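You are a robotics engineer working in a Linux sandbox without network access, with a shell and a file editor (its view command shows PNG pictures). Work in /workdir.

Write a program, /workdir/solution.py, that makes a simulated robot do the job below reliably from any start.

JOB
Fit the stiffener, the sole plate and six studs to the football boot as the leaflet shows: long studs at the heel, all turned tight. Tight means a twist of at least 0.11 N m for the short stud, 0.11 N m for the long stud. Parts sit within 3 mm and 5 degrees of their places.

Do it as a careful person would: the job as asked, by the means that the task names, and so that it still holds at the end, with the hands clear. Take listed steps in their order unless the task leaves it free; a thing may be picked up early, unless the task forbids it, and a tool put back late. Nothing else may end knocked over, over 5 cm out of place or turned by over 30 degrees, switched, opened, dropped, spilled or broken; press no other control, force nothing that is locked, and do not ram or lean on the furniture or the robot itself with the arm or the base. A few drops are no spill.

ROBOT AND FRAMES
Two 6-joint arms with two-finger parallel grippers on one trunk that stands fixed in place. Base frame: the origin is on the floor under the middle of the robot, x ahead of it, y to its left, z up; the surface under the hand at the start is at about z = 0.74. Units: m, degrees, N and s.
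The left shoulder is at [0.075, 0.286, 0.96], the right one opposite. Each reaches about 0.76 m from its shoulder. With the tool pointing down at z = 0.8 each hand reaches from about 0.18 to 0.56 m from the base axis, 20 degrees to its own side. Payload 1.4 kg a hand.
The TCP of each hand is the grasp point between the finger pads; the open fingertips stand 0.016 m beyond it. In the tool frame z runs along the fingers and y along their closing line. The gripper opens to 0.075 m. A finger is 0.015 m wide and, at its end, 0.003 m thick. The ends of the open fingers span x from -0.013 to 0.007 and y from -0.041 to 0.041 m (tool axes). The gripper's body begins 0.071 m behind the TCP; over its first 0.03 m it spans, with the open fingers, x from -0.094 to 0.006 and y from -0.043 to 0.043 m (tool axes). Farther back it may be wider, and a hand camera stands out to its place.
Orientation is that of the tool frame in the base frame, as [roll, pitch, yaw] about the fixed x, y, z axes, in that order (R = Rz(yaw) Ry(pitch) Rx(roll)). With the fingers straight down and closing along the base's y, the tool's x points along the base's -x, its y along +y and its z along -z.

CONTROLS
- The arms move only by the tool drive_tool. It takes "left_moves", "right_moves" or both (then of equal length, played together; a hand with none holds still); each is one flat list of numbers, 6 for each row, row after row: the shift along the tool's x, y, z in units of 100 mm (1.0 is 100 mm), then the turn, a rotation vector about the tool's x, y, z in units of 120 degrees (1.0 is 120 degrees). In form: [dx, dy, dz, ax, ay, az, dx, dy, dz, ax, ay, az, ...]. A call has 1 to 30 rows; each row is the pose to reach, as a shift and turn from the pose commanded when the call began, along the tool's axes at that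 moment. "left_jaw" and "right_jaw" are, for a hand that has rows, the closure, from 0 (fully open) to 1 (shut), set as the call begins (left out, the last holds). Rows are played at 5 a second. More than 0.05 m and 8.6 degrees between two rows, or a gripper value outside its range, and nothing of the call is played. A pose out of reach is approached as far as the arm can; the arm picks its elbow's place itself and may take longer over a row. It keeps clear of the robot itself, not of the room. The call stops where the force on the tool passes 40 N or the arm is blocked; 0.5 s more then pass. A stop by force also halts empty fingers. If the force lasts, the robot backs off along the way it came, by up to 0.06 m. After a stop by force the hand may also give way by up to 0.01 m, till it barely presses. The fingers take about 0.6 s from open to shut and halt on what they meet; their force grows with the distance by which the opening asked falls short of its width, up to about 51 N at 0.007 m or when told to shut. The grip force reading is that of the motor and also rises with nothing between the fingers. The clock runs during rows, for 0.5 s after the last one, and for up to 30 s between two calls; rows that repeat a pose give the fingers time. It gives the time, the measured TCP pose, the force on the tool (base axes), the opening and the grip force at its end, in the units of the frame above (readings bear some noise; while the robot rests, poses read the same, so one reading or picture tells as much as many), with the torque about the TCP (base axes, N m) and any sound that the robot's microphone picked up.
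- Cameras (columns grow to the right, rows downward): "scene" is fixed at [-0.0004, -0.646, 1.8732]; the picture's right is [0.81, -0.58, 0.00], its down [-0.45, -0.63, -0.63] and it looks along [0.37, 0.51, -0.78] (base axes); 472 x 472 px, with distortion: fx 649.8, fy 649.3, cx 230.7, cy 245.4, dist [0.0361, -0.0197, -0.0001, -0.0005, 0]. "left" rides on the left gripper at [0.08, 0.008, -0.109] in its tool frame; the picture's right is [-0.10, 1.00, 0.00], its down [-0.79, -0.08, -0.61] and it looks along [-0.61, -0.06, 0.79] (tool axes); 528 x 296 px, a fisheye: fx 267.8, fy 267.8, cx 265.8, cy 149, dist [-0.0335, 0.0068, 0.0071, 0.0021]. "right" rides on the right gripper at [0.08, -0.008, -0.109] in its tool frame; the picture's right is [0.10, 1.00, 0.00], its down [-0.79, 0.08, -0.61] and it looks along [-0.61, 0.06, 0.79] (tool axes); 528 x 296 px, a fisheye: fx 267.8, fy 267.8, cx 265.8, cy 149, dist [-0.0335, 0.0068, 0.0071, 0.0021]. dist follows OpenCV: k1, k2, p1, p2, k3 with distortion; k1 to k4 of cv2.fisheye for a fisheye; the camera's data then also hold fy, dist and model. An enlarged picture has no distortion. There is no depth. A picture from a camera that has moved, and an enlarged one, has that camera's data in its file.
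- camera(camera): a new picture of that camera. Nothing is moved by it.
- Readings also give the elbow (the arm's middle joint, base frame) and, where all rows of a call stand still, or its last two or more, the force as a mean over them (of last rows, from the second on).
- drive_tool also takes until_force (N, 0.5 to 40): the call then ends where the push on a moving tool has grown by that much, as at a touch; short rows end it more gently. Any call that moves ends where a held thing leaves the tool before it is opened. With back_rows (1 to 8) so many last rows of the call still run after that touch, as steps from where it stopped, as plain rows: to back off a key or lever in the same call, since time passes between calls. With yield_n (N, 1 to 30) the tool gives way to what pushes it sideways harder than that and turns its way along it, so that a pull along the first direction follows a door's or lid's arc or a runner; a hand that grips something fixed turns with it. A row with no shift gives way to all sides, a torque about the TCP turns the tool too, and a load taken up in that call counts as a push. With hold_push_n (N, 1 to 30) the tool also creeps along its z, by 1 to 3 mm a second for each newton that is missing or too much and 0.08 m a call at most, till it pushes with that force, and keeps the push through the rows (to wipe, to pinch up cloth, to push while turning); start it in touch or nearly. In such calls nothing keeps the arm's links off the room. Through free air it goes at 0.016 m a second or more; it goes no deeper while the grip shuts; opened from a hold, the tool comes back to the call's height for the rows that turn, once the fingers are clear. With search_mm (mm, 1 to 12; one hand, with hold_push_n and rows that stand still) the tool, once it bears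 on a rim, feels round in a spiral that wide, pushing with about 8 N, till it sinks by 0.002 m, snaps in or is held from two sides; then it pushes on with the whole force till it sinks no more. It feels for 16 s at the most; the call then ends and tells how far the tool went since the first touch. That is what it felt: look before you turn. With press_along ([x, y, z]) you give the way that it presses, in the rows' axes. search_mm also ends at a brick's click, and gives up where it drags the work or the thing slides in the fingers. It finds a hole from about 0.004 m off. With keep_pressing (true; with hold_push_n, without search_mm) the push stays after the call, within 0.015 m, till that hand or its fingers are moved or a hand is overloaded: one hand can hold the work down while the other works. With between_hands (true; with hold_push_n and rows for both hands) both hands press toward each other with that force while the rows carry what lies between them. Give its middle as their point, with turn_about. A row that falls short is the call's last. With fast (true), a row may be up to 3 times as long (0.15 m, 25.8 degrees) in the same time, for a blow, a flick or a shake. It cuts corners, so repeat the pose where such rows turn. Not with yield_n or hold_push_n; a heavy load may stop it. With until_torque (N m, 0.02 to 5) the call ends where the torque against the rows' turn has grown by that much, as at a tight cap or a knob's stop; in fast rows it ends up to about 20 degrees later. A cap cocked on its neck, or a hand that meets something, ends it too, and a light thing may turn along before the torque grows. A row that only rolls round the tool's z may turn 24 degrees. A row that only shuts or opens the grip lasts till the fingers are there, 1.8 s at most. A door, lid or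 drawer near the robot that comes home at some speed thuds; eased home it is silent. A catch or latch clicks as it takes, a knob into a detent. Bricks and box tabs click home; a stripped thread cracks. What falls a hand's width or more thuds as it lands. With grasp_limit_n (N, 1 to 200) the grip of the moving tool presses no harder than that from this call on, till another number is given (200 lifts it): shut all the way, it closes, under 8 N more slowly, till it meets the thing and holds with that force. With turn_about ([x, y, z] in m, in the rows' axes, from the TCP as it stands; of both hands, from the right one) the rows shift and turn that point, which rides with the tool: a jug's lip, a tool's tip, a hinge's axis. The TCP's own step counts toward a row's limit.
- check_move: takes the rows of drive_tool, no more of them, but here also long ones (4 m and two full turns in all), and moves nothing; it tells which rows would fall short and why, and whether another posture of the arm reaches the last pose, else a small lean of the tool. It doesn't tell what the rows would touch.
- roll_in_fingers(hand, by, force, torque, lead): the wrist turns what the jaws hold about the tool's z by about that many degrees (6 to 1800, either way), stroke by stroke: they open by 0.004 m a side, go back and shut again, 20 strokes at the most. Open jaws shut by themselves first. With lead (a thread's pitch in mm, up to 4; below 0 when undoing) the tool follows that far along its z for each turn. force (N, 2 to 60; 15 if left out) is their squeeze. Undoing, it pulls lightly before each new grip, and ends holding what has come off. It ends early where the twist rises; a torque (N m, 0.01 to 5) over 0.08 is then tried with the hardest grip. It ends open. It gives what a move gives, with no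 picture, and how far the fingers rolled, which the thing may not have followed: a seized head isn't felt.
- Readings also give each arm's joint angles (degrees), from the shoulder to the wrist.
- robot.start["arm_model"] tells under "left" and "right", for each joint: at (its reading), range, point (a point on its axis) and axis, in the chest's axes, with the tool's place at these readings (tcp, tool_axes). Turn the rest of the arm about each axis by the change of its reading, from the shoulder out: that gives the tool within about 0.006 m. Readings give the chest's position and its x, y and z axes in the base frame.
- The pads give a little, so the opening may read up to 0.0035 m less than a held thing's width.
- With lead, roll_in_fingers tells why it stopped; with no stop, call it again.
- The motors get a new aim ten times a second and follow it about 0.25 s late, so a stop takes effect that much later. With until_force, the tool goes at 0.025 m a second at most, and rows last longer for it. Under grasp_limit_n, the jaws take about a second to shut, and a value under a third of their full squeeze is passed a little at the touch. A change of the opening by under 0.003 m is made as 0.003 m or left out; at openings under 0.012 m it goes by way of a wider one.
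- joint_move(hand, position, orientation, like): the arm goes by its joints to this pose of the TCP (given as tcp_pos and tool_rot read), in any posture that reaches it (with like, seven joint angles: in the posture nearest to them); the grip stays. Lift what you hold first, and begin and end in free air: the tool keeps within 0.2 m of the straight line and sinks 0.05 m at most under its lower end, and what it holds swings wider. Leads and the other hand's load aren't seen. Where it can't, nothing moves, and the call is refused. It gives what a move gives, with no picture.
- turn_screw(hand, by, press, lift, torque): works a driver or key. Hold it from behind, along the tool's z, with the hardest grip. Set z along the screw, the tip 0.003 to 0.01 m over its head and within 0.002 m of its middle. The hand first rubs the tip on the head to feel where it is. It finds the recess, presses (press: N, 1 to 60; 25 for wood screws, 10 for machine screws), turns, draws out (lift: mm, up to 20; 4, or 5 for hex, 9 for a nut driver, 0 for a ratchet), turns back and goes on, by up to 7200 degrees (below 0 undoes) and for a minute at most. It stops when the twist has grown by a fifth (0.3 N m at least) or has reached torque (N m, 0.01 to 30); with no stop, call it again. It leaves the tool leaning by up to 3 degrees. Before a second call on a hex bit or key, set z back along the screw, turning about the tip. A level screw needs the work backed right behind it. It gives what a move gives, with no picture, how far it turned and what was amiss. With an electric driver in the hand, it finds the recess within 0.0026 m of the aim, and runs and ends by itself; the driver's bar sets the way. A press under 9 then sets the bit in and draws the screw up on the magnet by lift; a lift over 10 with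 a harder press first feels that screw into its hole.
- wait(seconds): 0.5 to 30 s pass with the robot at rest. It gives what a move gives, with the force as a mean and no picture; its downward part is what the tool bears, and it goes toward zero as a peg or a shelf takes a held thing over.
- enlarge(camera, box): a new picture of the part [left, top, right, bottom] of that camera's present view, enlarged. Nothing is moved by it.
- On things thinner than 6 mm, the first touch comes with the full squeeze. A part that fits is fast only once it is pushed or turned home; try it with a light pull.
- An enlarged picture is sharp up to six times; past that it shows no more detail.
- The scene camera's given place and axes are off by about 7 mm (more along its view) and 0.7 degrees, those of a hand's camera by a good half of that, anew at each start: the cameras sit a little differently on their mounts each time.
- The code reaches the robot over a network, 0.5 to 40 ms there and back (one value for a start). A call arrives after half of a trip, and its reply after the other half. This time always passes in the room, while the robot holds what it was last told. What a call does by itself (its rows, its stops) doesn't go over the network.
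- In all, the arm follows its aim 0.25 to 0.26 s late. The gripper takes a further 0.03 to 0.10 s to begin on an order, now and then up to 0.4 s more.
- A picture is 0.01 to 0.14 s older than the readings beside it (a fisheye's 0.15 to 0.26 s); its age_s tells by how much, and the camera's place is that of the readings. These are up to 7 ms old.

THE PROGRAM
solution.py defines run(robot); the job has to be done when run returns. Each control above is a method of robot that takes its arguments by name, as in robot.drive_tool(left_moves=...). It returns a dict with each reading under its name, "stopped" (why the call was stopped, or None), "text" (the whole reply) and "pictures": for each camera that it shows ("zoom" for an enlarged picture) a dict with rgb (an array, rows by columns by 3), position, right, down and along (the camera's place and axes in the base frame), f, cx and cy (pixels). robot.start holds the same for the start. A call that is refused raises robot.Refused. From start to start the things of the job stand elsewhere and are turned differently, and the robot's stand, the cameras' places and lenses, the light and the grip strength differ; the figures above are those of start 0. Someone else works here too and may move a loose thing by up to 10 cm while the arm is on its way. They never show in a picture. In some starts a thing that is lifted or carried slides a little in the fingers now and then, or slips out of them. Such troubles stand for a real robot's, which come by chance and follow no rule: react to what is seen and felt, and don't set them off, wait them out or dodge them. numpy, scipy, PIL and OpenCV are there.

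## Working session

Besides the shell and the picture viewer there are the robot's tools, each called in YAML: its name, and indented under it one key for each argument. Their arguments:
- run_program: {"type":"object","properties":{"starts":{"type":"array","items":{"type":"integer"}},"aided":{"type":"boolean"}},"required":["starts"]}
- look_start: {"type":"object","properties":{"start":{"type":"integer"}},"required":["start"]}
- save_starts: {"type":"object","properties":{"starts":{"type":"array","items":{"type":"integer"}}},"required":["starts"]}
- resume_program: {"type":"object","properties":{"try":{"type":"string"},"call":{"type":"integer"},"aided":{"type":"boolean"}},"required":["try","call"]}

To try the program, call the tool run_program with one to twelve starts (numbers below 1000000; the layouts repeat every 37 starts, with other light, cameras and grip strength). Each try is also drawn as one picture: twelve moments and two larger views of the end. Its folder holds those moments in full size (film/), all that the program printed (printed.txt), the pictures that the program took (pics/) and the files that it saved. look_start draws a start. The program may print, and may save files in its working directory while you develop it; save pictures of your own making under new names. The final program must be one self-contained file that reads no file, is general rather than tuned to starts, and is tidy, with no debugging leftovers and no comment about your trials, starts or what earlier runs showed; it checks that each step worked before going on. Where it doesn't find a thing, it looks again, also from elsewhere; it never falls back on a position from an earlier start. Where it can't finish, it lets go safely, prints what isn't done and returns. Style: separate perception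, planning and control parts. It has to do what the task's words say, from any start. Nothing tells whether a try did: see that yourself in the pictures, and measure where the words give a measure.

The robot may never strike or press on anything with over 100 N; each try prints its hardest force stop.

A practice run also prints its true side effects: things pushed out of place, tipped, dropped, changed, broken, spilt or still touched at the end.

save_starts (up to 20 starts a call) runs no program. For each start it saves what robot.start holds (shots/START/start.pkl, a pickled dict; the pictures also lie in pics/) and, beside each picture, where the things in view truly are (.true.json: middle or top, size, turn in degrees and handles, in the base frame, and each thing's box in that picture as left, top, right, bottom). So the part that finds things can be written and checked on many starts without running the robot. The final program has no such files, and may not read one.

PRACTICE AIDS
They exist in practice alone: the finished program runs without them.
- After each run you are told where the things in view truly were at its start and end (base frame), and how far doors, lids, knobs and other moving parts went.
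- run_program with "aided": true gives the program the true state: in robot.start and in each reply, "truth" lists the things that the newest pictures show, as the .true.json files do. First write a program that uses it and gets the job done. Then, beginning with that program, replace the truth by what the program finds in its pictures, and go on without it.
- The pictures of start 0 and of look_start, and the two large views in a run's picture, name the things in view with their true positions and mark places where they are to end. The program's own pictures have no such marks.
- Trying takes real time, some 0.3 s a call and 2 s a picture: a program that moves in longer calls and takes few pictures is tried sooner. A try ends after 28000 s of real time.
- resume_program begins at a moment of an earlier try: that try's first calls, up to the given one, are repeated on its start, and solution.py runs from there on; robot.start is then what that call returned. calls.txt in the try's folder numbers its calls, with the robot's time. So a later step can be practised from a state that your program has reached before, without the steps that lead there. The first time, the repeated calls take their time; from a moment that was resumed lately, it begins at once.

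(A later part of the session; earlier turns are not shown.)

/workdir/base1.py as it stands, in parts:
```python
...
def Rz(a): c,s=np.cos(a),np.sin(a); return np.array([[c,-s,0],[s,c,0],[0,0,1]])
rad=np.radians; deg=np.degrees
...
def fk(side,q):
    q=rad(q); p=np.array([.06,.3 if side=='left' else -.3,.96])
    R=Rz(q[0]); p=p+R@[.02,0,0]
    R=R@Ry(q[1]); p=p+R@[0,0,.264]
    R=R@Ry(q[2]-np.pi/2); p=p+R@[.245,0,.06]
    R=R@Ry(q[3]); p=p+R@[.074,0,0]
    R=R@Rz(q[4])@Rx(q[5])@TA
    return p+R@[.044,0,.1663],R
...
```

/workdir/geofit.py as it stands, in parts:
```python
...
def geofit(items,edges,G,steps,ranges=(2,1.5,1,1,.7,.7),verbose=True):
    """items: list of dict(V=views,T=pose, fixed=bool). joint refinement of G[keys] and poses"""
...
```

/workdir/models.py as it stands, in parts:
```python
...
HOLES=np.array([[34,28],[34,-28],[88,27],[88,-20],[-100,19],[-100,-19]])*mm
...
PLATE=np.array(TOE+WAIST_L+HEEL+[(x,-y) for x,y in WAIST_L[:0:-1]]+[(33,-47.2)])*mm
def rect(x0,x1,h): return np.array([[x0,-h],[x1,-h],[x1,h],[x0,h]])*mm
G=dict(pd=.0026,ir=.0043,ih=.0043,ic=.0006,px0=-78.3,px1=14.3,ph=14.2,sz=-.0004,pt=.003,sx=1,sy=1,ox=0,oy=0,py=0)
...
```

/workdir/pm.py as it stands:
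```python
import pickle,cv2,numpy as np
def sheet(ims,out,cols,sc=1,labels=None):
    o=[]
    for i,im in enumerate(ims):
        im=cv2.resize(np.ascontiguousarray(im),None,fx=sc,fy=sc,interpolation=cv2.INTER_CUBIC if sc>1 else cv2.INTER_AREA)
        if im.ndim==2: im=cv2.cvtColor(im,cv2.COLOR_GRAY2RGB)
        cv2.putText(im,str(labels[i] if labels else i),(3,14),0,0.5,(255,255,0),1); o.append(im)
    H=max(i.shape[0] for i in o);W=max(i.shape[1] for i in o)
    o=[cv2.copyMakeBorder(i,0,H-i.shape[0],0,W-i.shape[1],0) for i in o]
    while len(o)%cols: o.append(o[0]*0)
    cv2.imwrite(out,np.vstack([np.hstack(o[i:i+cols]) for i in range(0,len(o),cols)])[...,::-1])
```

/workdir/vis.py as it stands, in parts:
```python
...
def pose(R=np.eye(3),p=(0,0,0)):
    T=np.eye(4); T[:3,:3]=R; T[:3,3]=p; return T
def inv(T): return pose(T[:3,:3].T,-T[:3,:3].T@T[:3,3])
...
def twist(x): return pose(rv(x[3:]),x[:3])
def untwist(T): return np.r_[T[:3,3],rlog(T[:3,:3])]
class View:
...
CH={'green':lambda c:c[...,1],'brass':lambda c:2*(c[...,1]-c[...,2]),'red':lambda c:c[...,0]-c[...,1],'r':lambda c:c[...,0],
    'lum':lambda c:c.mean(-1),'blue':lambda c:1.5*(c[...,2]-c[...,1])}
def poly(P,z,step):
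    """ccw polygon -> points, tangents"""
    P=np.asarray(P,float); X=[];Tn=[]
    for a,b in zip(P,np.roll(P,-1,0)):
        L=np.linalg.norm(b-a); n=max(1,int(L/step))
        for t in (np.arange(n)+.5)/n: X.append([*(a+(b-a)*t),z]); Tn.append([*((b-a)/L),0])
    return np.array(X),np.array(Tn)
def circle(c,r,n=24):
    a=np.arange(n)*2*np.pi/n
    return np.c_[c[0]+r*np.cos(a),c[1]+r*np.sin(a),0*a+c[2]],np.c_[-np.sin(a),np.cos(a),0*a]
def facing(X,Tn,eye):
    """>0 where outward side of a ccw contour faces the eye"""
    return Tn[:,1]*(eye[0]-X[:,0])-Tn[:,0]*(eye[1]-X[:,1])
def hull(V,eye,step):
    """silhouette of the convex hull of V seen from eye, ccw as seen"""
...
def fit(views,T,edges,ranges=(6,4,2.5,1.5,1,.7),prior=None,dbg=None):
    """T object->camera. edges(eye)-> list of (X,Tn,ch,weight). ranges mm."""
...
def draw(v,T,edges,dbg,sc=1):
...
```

View /workdir/v/a.png

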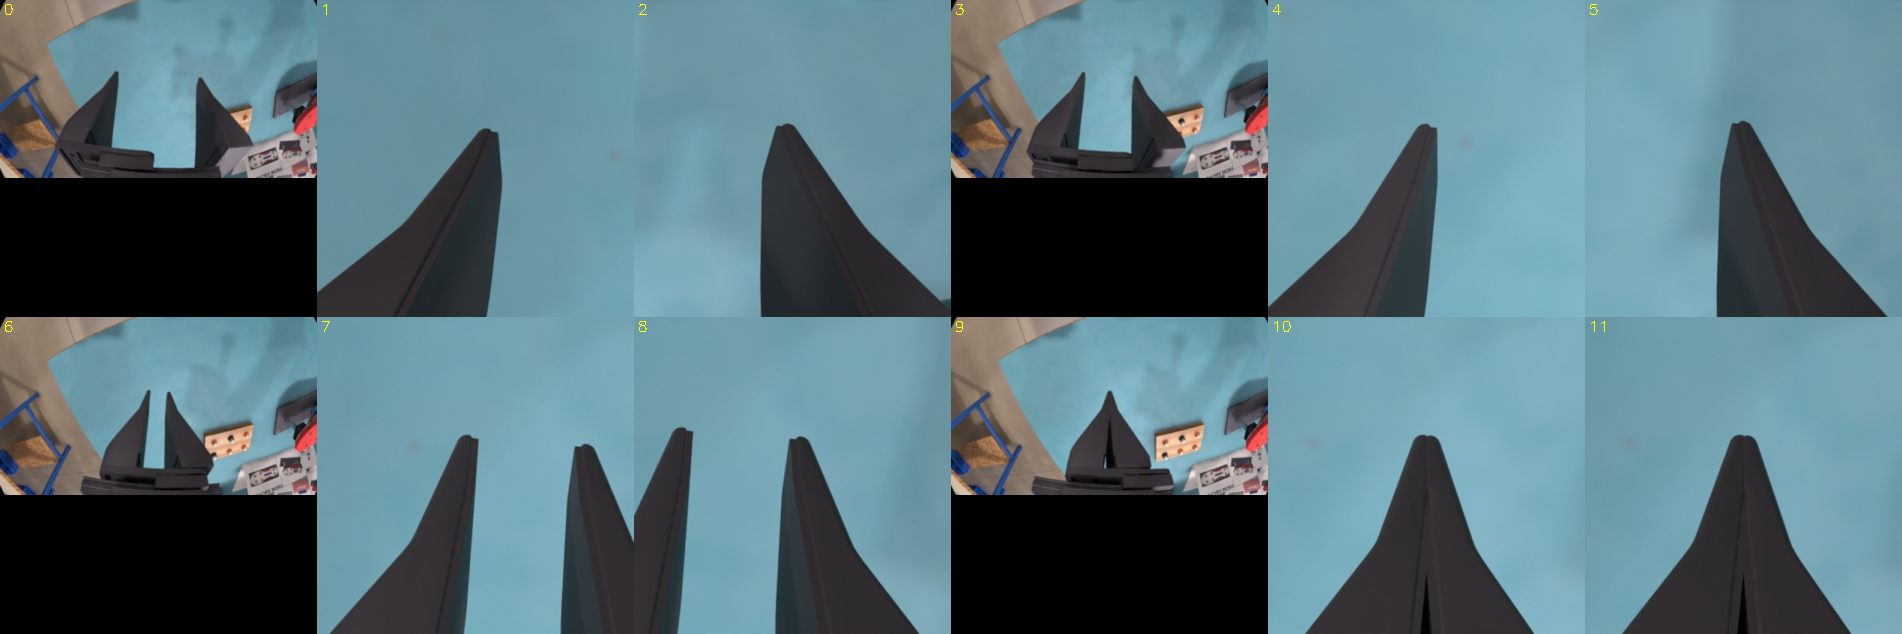

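View /workdir/v/b.png

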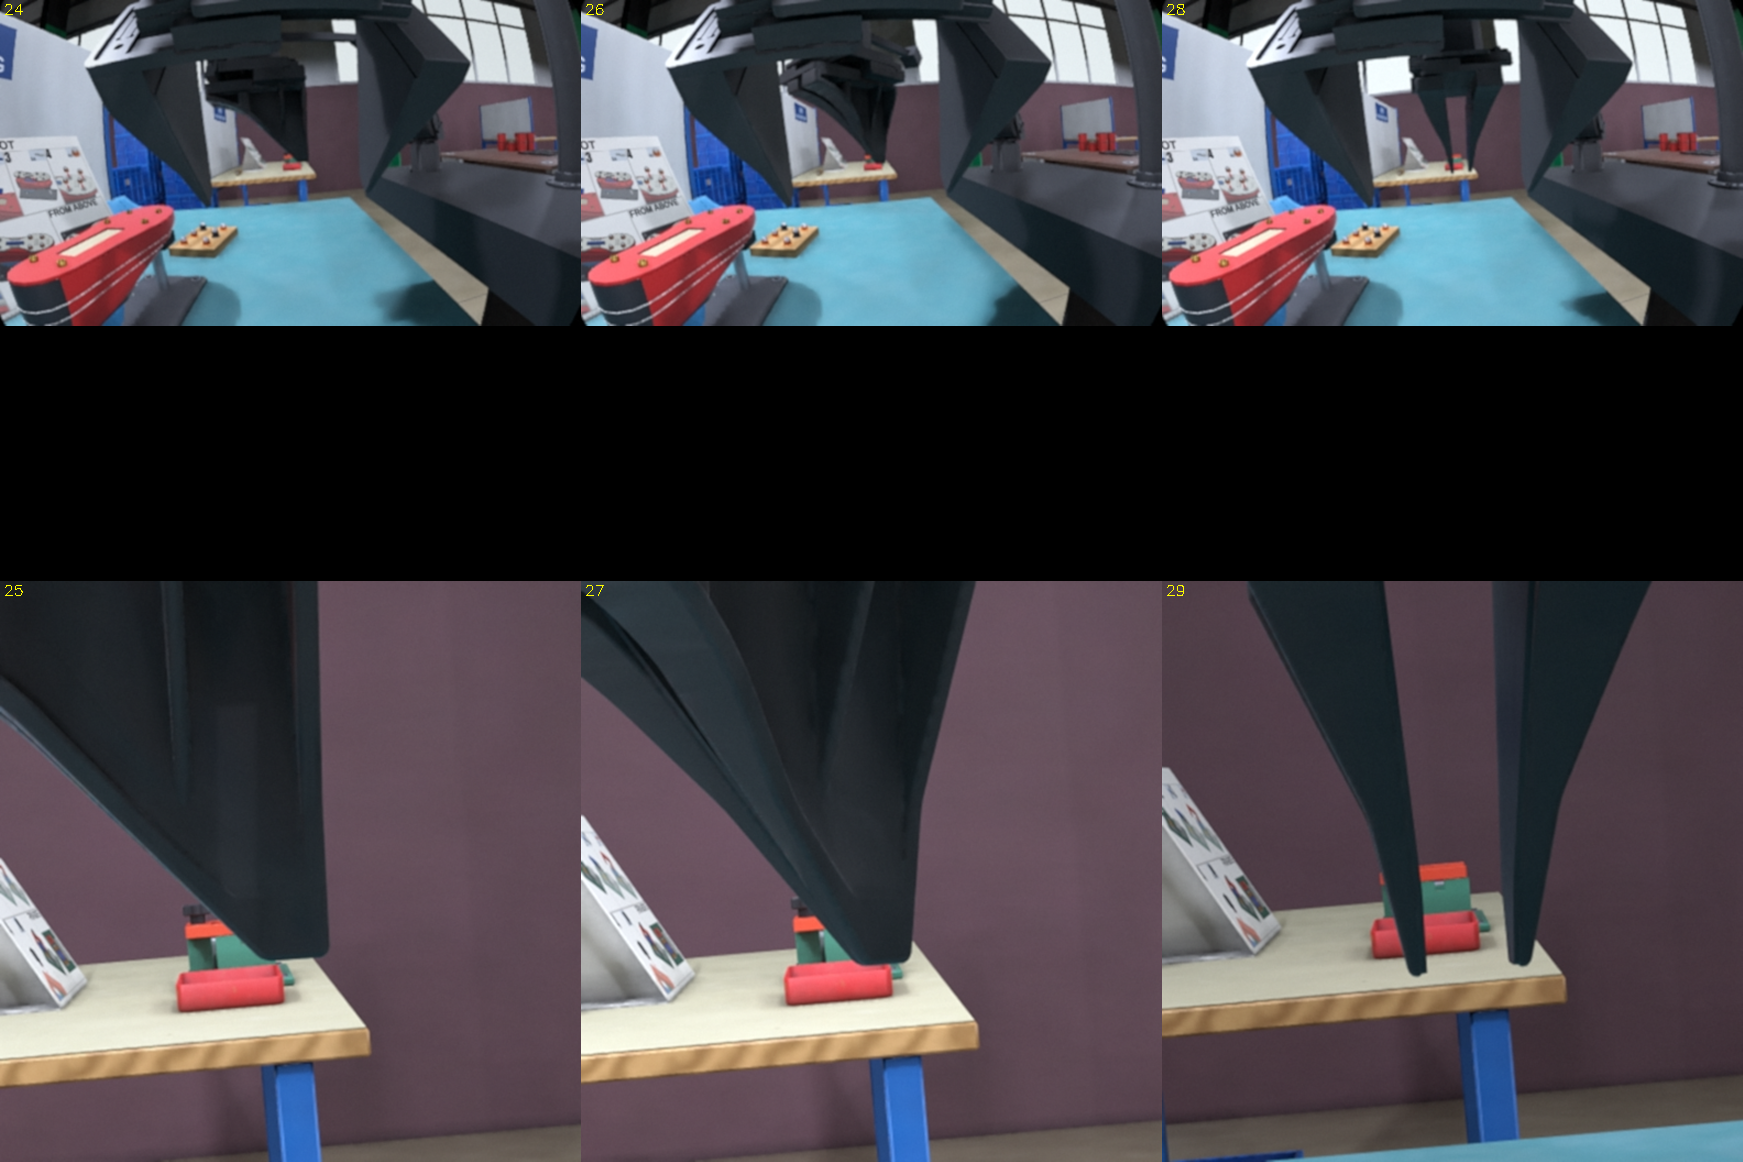

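```bash
cd /workdir && python -c "
import pickle
from pm import *
P=pickle.load(open('runs/008_start1/pics.pkl','rb'))
idx=[85,87,89,73,74,76,77,79,80,82,83,81]
sheet([P[i]['pic']['rgb'][::-1,::-1] for i in idx],'v/a.png',4,.95,idx)
"
```

```text
(no output)
```

View /workdir/v/a.png

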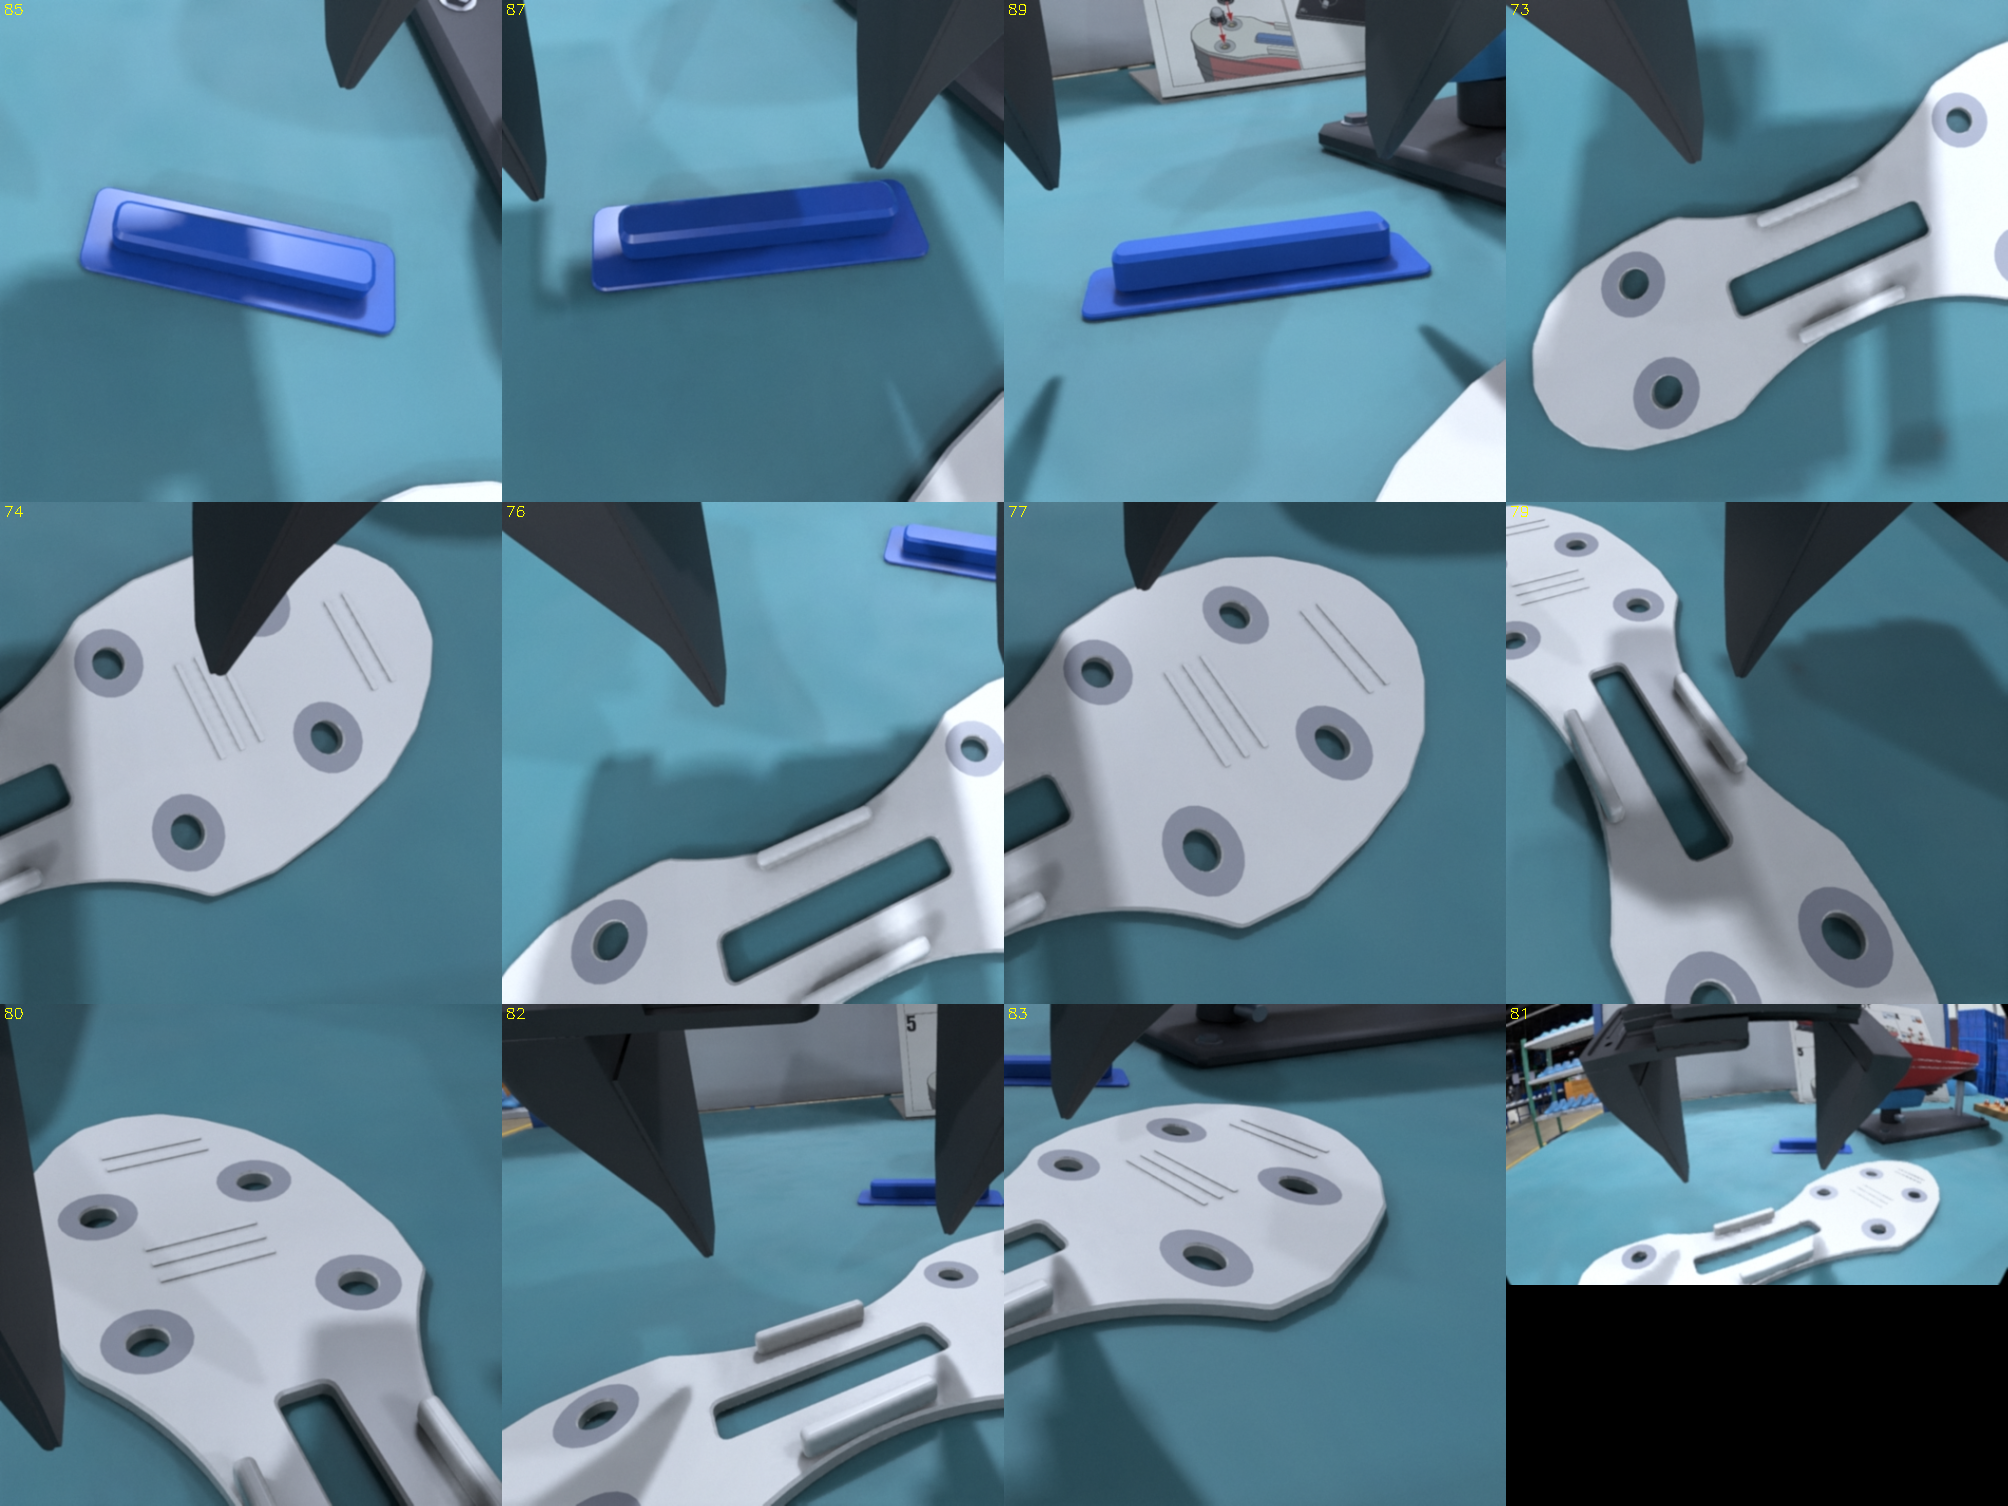

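```bash
cd /workdir && cat >> models.py <<'EOF'
G.update(ir=.0043,ih=.00438,ic=.0007,px0=-77.6,px1=13.9,ph=13.6,py=-.0005,pd=.0021,sx=.9957,sy=.9797,ox=-.00029,sz=-.00007)
def lg(c,i): return 60*np.log(c[...,i]+20)
CH.update(white=lambda c:lg(c,0),dark=lambda c:-lg(c,0)*1.5,orange=lambda c:1.5*(lg(c,0)-lg(c,1)),blue=lambda c:1.5*(lg(c,2)-lg(c,1))+.5*(c[...,2]-c[...,1]),steel=lambda c:lg(c,2))
def rrect(hx,hy,r,z,cx=0):
    a=np.radians([0,30,60,90]); q=np.c_[hx-r+r*np.cos(a),hy-r+r*np.sin(a)]
    P=np.vstack([q,q[::-1]*[-1,1],-q,q[::-1]*[1,-1]]); return np.c_[P+[cx,0],np.full(16,z)]
def covered(X,V,eye,margin=3e-4):
    d=V.mean(0)-eye; L=np.linalg.norm(d); d/=L; u=np.cross(d,[.1,.2,1]); u/=np.linalg.norm(u); v=np.cross(u,d)
    f=lambda Y:np.c_[(Y-eye)@u,(Y-eye)@v]/((Y-eye)@d)[:,None]*L
    from scipy.spatial import ConvexHull
    e=ConvexHull(f(V)).equations
    return (f(X)@e[:,:2].T+e[:,2]).max(1)<margin
def outline(V,others,eye,step):
    X,Tn=hull(V,eye,step); k=np.ones(len(X),bool)
    for W in others: k&=~covered(X,W,eye)
    return X[k],Tn[k]
G.update(fl=45,fw=13,fr=3,ft=2,rl=37,rw=6,rr=3,rh=12,rc=1.2)
def stiff_edges(eye):
    g=G; F=np.vstack([rrect(g['fl'],g['fw'],g['fr'],z) for z in (.3,g['ft']-.3)])*mm
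    R=np.vstack([rrect(g['rl'],g['rw'],g['rr'],g['ft']),rrect(g['rl'],g['rw'],g['rr'],g['rh']-g['rc']),rrect(g['rl']-g['rc'],g['rw']-g['rc'],g['rr']-g['rc'],g['rh'])])*mm
    return [(*outline(F,[R],eye,.002),CH['blue'],1),(*outline(R,[F],eye,.002),CH['blue'],1)]
G.update(pt=.003,wr=.011,wz=.003,qx=1,qy=1,s0=-70,s1=6.3,sh=7,sy0=0)
for k in range(6): G['hx%d'%k],G['hy%d'%k]=HOLES[k]
def holes(): return np.array([[G['hx%d'%k],G['hy%d'%k]] for k in range(6)])
def plate_edges(eye):
    E=[]
    X,Tn=poly(PLATE*[G['qx'],G['qy']],0,.005); far=facing(X,Tn,eye)<0; X[far,2]=G['pt']; k=(np.abs(X[:,0]+.032)>.026); E.append((X[k&far],Tn[k&far],CH['white'],.3)); E.append((X[k&~far],Tn[k&~far],CH['white'],.1))
    S=[circle([*h,G['wz']],G['wr'],20) for h in holes()]
    E.append((np.vstack([s[0] for s in S]),np.vstack([s[1] for s in S]),CH['dark'],1))
    X,Tn=poly(rrect((G['s1']-G['s0'])/2,G['sh'],2,0,(G['s1']+G['s0'])/2)[:,:2]*mm+[0,G['sy0']],G['pt'],.004); near=facing(X,Tn,eye)>0
    E.append((X[near],Tn[near],CH['dark'],.3))
    return E
G.update(sfr=9.5,sft=1.5,af=14,h0=9,h1=13,c0=6.8,c1=5.2,t0=15,t1=19,ha=0,tr=2.5)
def stud_solids(long,c=(0,0),ha=0):
    h=G['h1' if long else 'h0']; t=G['t1' if long else 't0']; a=np.radians(ha+60*np.arange(6)); r=G['af']/3**.5
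    F=np.vstack([circle([0,0,z],G['sfr'],24)[0] for z in (.2,G['sft']-.2)])
    H=np.vstack([np.c_[r*np.cos(a),r*np.sin(a),a*0+z] for z in (G['sft'],h)])
    C=np.vstack([circle([0,0,h],G['c0'],24)[0],circle([0,0,t-.7],G['c1'],24)[0],circle([0,0,t],G['c1']-.8,24)[0]])
    return [V*mm+[*c,0] for V in (F,H,C)]
GRID=[(-50,-25,0),(-50,25,0),(0,-25,1),(0,25,0),(50,-25,0),(50,25,1)]
def block_edges(eye):
    E=[]
    for x,y,l in GRID:
        F,H,C=stud_solids(l,(x*mm,y*mm),G['ha']); ch=CH['dark' if l else 'orange']
        E+=[(*outline(F,[H,C],eye,.002),ch,1),(*outline(H,[F,C],eye,.0015),ch,1),(*outline(C,[],eye,.0015),CH['steel'],.3)]
    X,Tn=poly(rect(-75,75,50),0,.006); k=facing(X,Tn,eye)<0
    E.append((X[k],Tn[k],CH['orange'],.3))
    return E
EOF
cat > an5.py <<'EOF'
from geofit import *
from base1 import fk,Rz,rad,deg
from pm import *
import sys
P=pickle.load(open('runs/008_start1/pics.pkl','rb'))
CAL={'right':([0.313,-1.72,1.219,0.989,-0.256,-0.136],[-0.739,-0.03,-0.174,-2.363,2.887,1.625]),'left':([1.241,2.566,6.728,0.783,-0.729,-0.442],[0.967,-0.653,1.425,-0.055,-0.738,3.807])}
def campose(p):
    v=View(p['pic']); cam=inv(pose(p['R'],p['p']))@v.read; m,o=CAL[p['side']]; t,R=fk(p['side'],p['qik']+o)
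    return pose(R,t)@cam@twist(np.array(m)*[1e-3,1e-3,1e-3,1e-2,1e-2,1e-2])
def go(groups,W,edges,steps,out):
    O=[]
    for g in groups:
        V=[View(P[i]['pic']) for i in g]; C=campose(P[g[0]]); T=inv(C)@W
        T,A,n,tot=fit(V,T,edges,(14,12,10,8,6,4,3,2,1.5,1),prior=np.diag(1/np.array([.02]*3+[.01,.01,.05])**2)); print(g,n,tot,untwist(inv(W)@C@T)*[1e3,1e3,1e3,57,57,57])
        O.append(dict(V=V,T=T,g=g))
    geofit(O,edges,G,steps,ranges=(2,2,1.5,1.5,1,1,1,.7,.7,.7))
    for o in O: print(o['g'],untwist(inv(W)@campose(P[o['g'][0]])@o['T'])*[1e3,1e3,1e3,57,57,57])
    sheet([draw(v,o['T'],edges,o['dbg'])[::-1,::-1] for o in O for v in o['V'][1:]],out,4,.95)
np.set_printoptions(precision=2,suppress=True)
if 's' in sys.argv[1]: go([(84,85),(86,87),(88,89)],pose(Rz(rad(-111)),[.495,.224,.74]),stiff_edges,dict(fw=1,ft=1,rl=1,rw=1,rh=1,rc=.5,fr=1),'v/a.png')
if 'p' in sys.argv[1]: go([(72,73,74),(75,76,77),(78,79,80),(81,82,83)],pose(Rz(rad(-75)),[.362,.278,.74]),plate_edges,dict(pt=1e-3,wr=1e-3,qx=.005,qy=.01,s0=1,s1=1,sh=1,sy0=1e-3,**{'h%s%d'%(a,k):3e-4 for a in 'xy' for k in range(6)}),'v/b.png')
if 'b' in sys.argv[1]: go([(60,61,62),(63,64,65),(66,67,68),(69,70,71)],pose(Rz(rad(-97)),[.529,-.32,.758]),block_edges,dict(sfr=1,sft=1,af=1,h0=1,h1=1,c0=1,c1=1,t0=1,t1=1,ha=5),'v/c.png')
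EOF
time python an5.py spb 2>&1 | cut -c1-420
```

```text
(84, 85) 197 236 [-2.75 -8.05 -1.3  -0.32  0.07  0.31]
(86, 87) 136 164 [-2.81 -5.83 -0.48 -0.12 -0.03  0.44]
(88, 89) 241 252 [-4.83 -6.23 -1.24  0.01  0.08  0.72]
2 inl 0.838 med 0.089 {'fw': 12.96288, 'ft': 1.6781, 'rl': 36.8402, 'rw': 5.64771, 'rh': 12.30192, 'rc': 1.3903, 'fr': 3.94361}
2 inl 0.928 med 0.063 {'fw': 12.94787, 'ft': 1.61606, 'rl': 36.81638, 'rw': 5.60372, 'rh': 12.29059, 'rc': 1.43435, 'fr': 3.98082}
1.5 inl 0.922 med 0.060 {'fw': 12.95575, 'ft': 1.58019, 'rl': 36.81491, 'rw': 5.57775, 'rh': 12.29061, 'rc': 1.46471, 'fr': 3.99446}
1.5 inl 0.877 med 0.068 {'fw': 12.86682, 'ft': 1.67261, 'rl': 36.8308, 'rw': 5.57302, 'rh': 12.36052, 'rc': 1.47019, 'fr': 3.88423}
1 inl 0.923 med 0.063 {'fw': 12.93539, 'ft': 1.60171, 'rl': 36.82851, 'rw': 5.54324, 'rh': 12.34164, 'rc': 1.50492, 'fr': 3.94675}
1 inl 0.852 med 0.073 {'fw': 12.84534, 'ft': 1.68552, 'rl': 36.84369, 'rw': 5.52859, 'rh': 12.41149, 'rc': 1.5152, 'fr': 3.85137}
1 inl 0.923 med 0.063 {'fw': 12.93361, 'ft': 1.59502, 'rl': 36.83524, 'rw': 5.52262, 'rh': 12.3564, 'rc': 1.52932, 'fr': 3.94662}
0.7 inl 0.848 med 0.074 {'fw': 12.87251, 'ft': 1.66257, 'rl': 36.84978, 'rw': 5.49928, 'rh': 12.42778, 'rc': 1.55458, 'fr': 3.8648}
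0.7 inl 0.923 med 0.060 {'fw': 12.93983, 'ft': 1.60477, 'rl': 36.8501, 'rw': 5.47977, 'rh': 12.40423, 'rc': 1.57657, 'fr': 3.92323}
0.7 inl 0.847 med 0.073 {'fw': 12.8721, 'ft': 1.67358, 'rl': 36.86517, 'rw': 5.46749, 'rh': 12.46341, 'rc': 1.59124, 'fr': 3.84939}
(84, 85) [-2.7  -8.4  -0.24  1.32  0.97  0.64]
(86, 87) [-2.74 -6.5   0.36 -0.68  0.6   0.73]
(88, 89) [-4.94 -7.16 -0.85  0.05 -0.05  0.46]
(72, 73, 74) 50 471 [-1.82 -8.19 -7.28 -0.06 -0.16  0.57]
(75, 76, 77) 390 411 [-6.09 -7.18  1.22 -0.6  -0.11  0.31]
(78, 79, 80) 95 509 [-0.41 -6.86 -0.57  0.01  0.33  1.04]
(81, 82, 83) 319 446 [-8.35 -6.66 -0.48 -0.59  0.2   0.67]
2 inl 0.434 med 0.195 {'pt': 0.00249, 'wr': 0.01103, 'qx': 1.00372, 'qy': 1.00659, 's0': -69.715, 's1': 5.17109, 'sh': 6.64963, 'sy0': -0.00025, 'hx0': 0.03414, 'hx1': 0.03408, 'hx2': 0.08829, 'hx3': 0.08817, 'hx4': -0.0999, 'hx5': -0.09942, 'hy0': 0.02794, 'hy1': -0.02811, 'hy2': 0.02688, 'hy3': -0.02019, 'hy4': 0.01915, 'hy5': -0.01905}
2 inl 0.494 med 0.172 {'pt': 0.00242, 'wr': 0.01104, 'qx': 1.00344, 'qy': 1.00802, 's0': -69.44132, 's1': 5.56069, 'sh': 6.54924, 'sy0': -0.00035, 'hx0': 0.03429, 'hx1': 0.03435, 'hx2': 0.08841, 'hx3': 0.08838, 'hx4': -0.09983, 'hx5': -0.09905, 'hy0': 0.02799, 'hy1': -0.02813, 'hy2': 0.0269, 'hy3': -0.02017, 'hy4': 0.01914, 'hy5': -0.01917}
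1.5 inl 0.498 med 0.168 {'pt': 0.00242, 'wr': 0.01106, 'qx': 1.00254, 'qy': 1.00805, 's0': -69.39791, 's1': 5.65386, 'sh': 6.51014, 'sy0': -0.00039, 'hx0': 0.03437, 'hx1': 0.03446, 'hx2': 0.08844, 'hx3': 0.08851, 'hx4': -0.09979, 'hx5': -0.09887, 'hy0': 0.02801, 'hy1': -0.02812, 'hy2': 0.02694, 'hy3': -0.02016, 'hy4': 0.01914, 'hy5': -0.01915}
1.5 inl 0.493 med 0.171 {'pt': 0.00243, 'wr': 0.01106, 'qx': 1.00255, 'qy': 1.00828, 's0': -69.37803, 's1': 5.70918, 'sh': 6.46272, 'sy0': -0.00044, 'hx0': 0.03444, 'hx1': 0.03453, 'hx2': 0.08848, 'hx3': 0.08859, 'hx4': -0.09979, 'hx5': -0.09867, 'hy0': 0.02804, 'hy1': -0.02812, 'hy2': 0.02698, 'hy3': -0.02016, 'hy4': 0.01914, 'hy5': -0.01914}
1 inl 0.506 med 0.154 {'pt': 0.00241, 'wr': 0.01107, 'qx': 1.0038, 'qy': 1.00824, 's0': -69.51465, 's1': 5.63818, 'sh': 6.40786, 'sy0': -0.00051, 'hx0': 0.03442, 'hx1': 0.03448, 'hx2': 0.08851, 'hx3': 0.08862, 'hx4': -0.09994, 'hx5': -0.09842, 'hy0': 0.02804, 'hy1': -0.02812, 'hy2': 0.02701, 'hy3': -0.02017, 'hy4': 0.01913, 'hy5': -0.01913}
1 inl 0.518 med 0.146 {'pt': 0.00239, 'wr': 0.01109, 'qx': 1.00575, 'qy': 1.00907, 's0': -69.68441, 's1': 5.61541, 'sh': 6.36392, 'sy0': -0.00058, 'hx0': 0.03443, 'hx1': 0.03457, 'hx2': 0.08858, 'hx3': 0.08881, 'hx4': -0.1002, 'hx5': -0.09777, 'hy0': 0.02808, 'hy1': -0.02815, 'hy2': 0.02709, 'hy3': -0.02014, 'hy4': 0.0191, 'hy5': -0.01906}
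1 inl 0.535 med 0.131 {'pt': 0.00236, 'wr': 0.01111, 'qx': 1.0074, 'qy': 1.01026, 's0': -69.81176, 's1': 5.64101, 'sh': 6.38488, 'sy0': -0.00061, 'hx0': 0.03448, 'hx1': 0.03471, 'hx2': 0.08868, 'hx3': 0.08899, 'hx4': -0.10043, 'hx5': -0.09713, 'hy0': 0.02812, 'hy1': -0.02821, 'hy2': 0.02714, 'hy3': -0.02012, 'hy4': 0.01905, 'hy5': -0.01895}
0.7 inl 0.544 med 0.120 {'pt': 0.00233, 'wr': 0.01113, 'qx': 1.00887, 'qy': 1.01134, 's0': -69.9264, 's1': 5.64137, 'sh': 6.38519, 'sy0': -0.00065, 'hx0': 0.0345, 'hx1': 0.0347, 'hx2': 0.08877, 'hx3': 0.08905, 'hx4': -0.10058, 'hx5': -0.09673, 'hy0': 0.02814, 'hy1': -0.02828, 'hy2': 0.02716, 'hy3': -0.02017, 'hy4': 0.01903, 'hy5': -0.01879}
0.7 inl 0.557 med 0.117 {'pt': 0.0023, 'wr': 0.01114, 'qx': 1.01033, 'qy': 1.01234, 's0': -70.01369, 's1': 5.64271, 'sh': 6.36611, 'sy0': -0.00068, 'hx0': 0.03453, 'hx1': 0.03471, 'hx2': 0.08889, 'hx3': 0.08913, 'hx4': -0.1007, 'hx5': -0.09636, 'hy0': 0.02816, 'hy1': -0.02834, 'hy2': 0.02717, 'hy3': -0.02021, 'hy4': 0.01904, 'hy5': -0.01856}
0.7 inl 0.572 med 0.110 {'pt': 0.00232, 'wr': 0.01114, 'qx': 1.01066, 'qy': 1.01202, 's0': -70.02659, 's1': 5.59301, 'sh': 6.35661, 'sy0': -0.00067, 'hx0': 0.03452, 'hx1': 0.03462, 'hx2': 0.08893, 'hx3': 0.08906, 'hx4': -0.10065, 'hx5': -0.09647, 'hy0': 0.02816, 'hy1': -0.02834, 'hy2': 0.02714, 'hy3': -0.02023, 'hy4': 0.01908, 'hy5': -0.0185}
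(72, 73, 74) [-5.47 -9.79 -0.39 -1.1  -0.62  0.41]
(75, 76, 77) [-6.1  -6.89 -0.41 -0.68 -0.28  0.25]
(78, 79, 80) [-3.26 -5.27  2.52 -0.12  1.62  0.11]
(81, 82, 83) [-8.05 -5.72 -1.29 -0.52  0.16  0.61]
(60, 61, 62) 458 972 [-4.36 12.11 -1.06 -0.33  0.28 -0.1 ]
(63, 64, 65) 552 1019 [-4.49 12.75 -0.16 -0.11  0.44  0.05]
(66, 67, 68) 516 1110 [-7.29 12.7  -0.07 -0.07  0.53  0.48]
(69, 70, 71) 460 959 [-6.4  11.69 -0.32 -0.17  0.5   0.1 ]
2 inl 0.453 med 0.203 {'sfr': 9.48014, 'sft': 1.26439, 'af': 13.93734, 'h0': 8.86137, 'h1': 12.91396, 'c0': 6.77483, 'c1': 4.93143, 't0': 14.96286, 't1': 19.17636, 'ha': 1.26683}
2 inl 0.479 med 0.186 {'sfr': 9.47849, 'sft': 1.18903, 'af': 13.91677, 'h0': 8.81108, 'h1': 12.8906, 'c0': 6.75943, 'c1': 4.76592, 't0': 15.0311, 't1': 19.27047, 'ha': 2.11005}
1.5 inl 0.482 med 0.180 {'sfr': 9.48287, 'sft': 1.15043, 'af': 13.88883, 'h0': 8.78705, 'h1': 12.87902, 'c0': 6.73392, 'c1': 4.72264, 't0': 15.06918, 't1': 19.28671, 'ha': 2.36545}
1.5 inl 0.485 med 0.178 {'sfr': 9.48366, 'sft': 1.15183, 'af': 13.8807, 'h0': 8.77947, 'h1': 12.88309, 'c0': 6.72786, 'c1': 4.68449, 't0': 15.0974, 't1': 19.30149, 'ha': 2.45917}
1 inl 0.487 med 0.167 {'sfr': 9.48756, 'sft': 1.1376, 'af': 13.8518, 'h0': 8.77073, 'h1': 12.88718, 'c0': 6.69807, 'c1': 4.7379, 't0': 15.05631, 't1': 19.2606, 'ha': 2.08498}
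1 inl 0.488 med 0.160 {'sfr': 9.48819, 'sft': 1.13343, 'af': 13.8327, 'h0': 8.77142, 'h1': 12.89881, 'c0': 6.69169, 'c1': 4.70278, 't0': 15.0925, 't1': 19.27593, 'ha': 1.84331}
1 inl 0.488 med 0.157 {'sfr': 9.48747, 'sft': 1.13764, 'af': 13.81914, 'h0': 8.77081, 'h1': 12.90482, 'c0': 6.68595, 'c1': 4.75252, 't0': 15.04915, 't1': 19.24168, 'ha': 1.67434}
0.7 inl 0.492 med 0.147 {'sfr': 9.48748, 'sft': 1.14127, 'af': 13.80176, 'h0': 8.77204, 'h1': 12.91326, 'c0': 6.66425, 'c1': 4.81661, 't0': 15.00116, 't1': 19.19751, 'ha': 1.39963}
0.7 inl 0.488 med 0.145 {'sfr': 9.48611, 'sft': 1.14815, 'af': 13.78446, 'h0': 8.77765, 'h1': 12.91644, 'c0': 6.65416, 'c1': 4.87113, 't0': 14.95908, 't1': 19.16322, 'ha': 1.13398}
0.7 inl 0.488 med 0.145 {'sfr': 9.48431, 'sft': 1.15522, 'af': 13.77202, 'h0': 8.78484, 'h1': 12.92045, 'c0': 6.6502, 'c1': 4.91593, 't0': 14.92285, 't1': 19.13678, 'ha': 0.98548}
(60, 61, 62) [-4.37 12.12 -1.08 -0.4   0.35 -0.07]
(63, 64, 65) [-4.48 12.68 -0.09 -0.15  0.48  0.05]
(66, 67, 68) [-7.32 12.4   0.07 -0.12  0.49  0.33]
(69, 70, 71) [-6.22 11.5  -0.18 -0.27  0.53  0.12]
real	0m12.907s
user	0m12.347s
sys	0m0.298s
```

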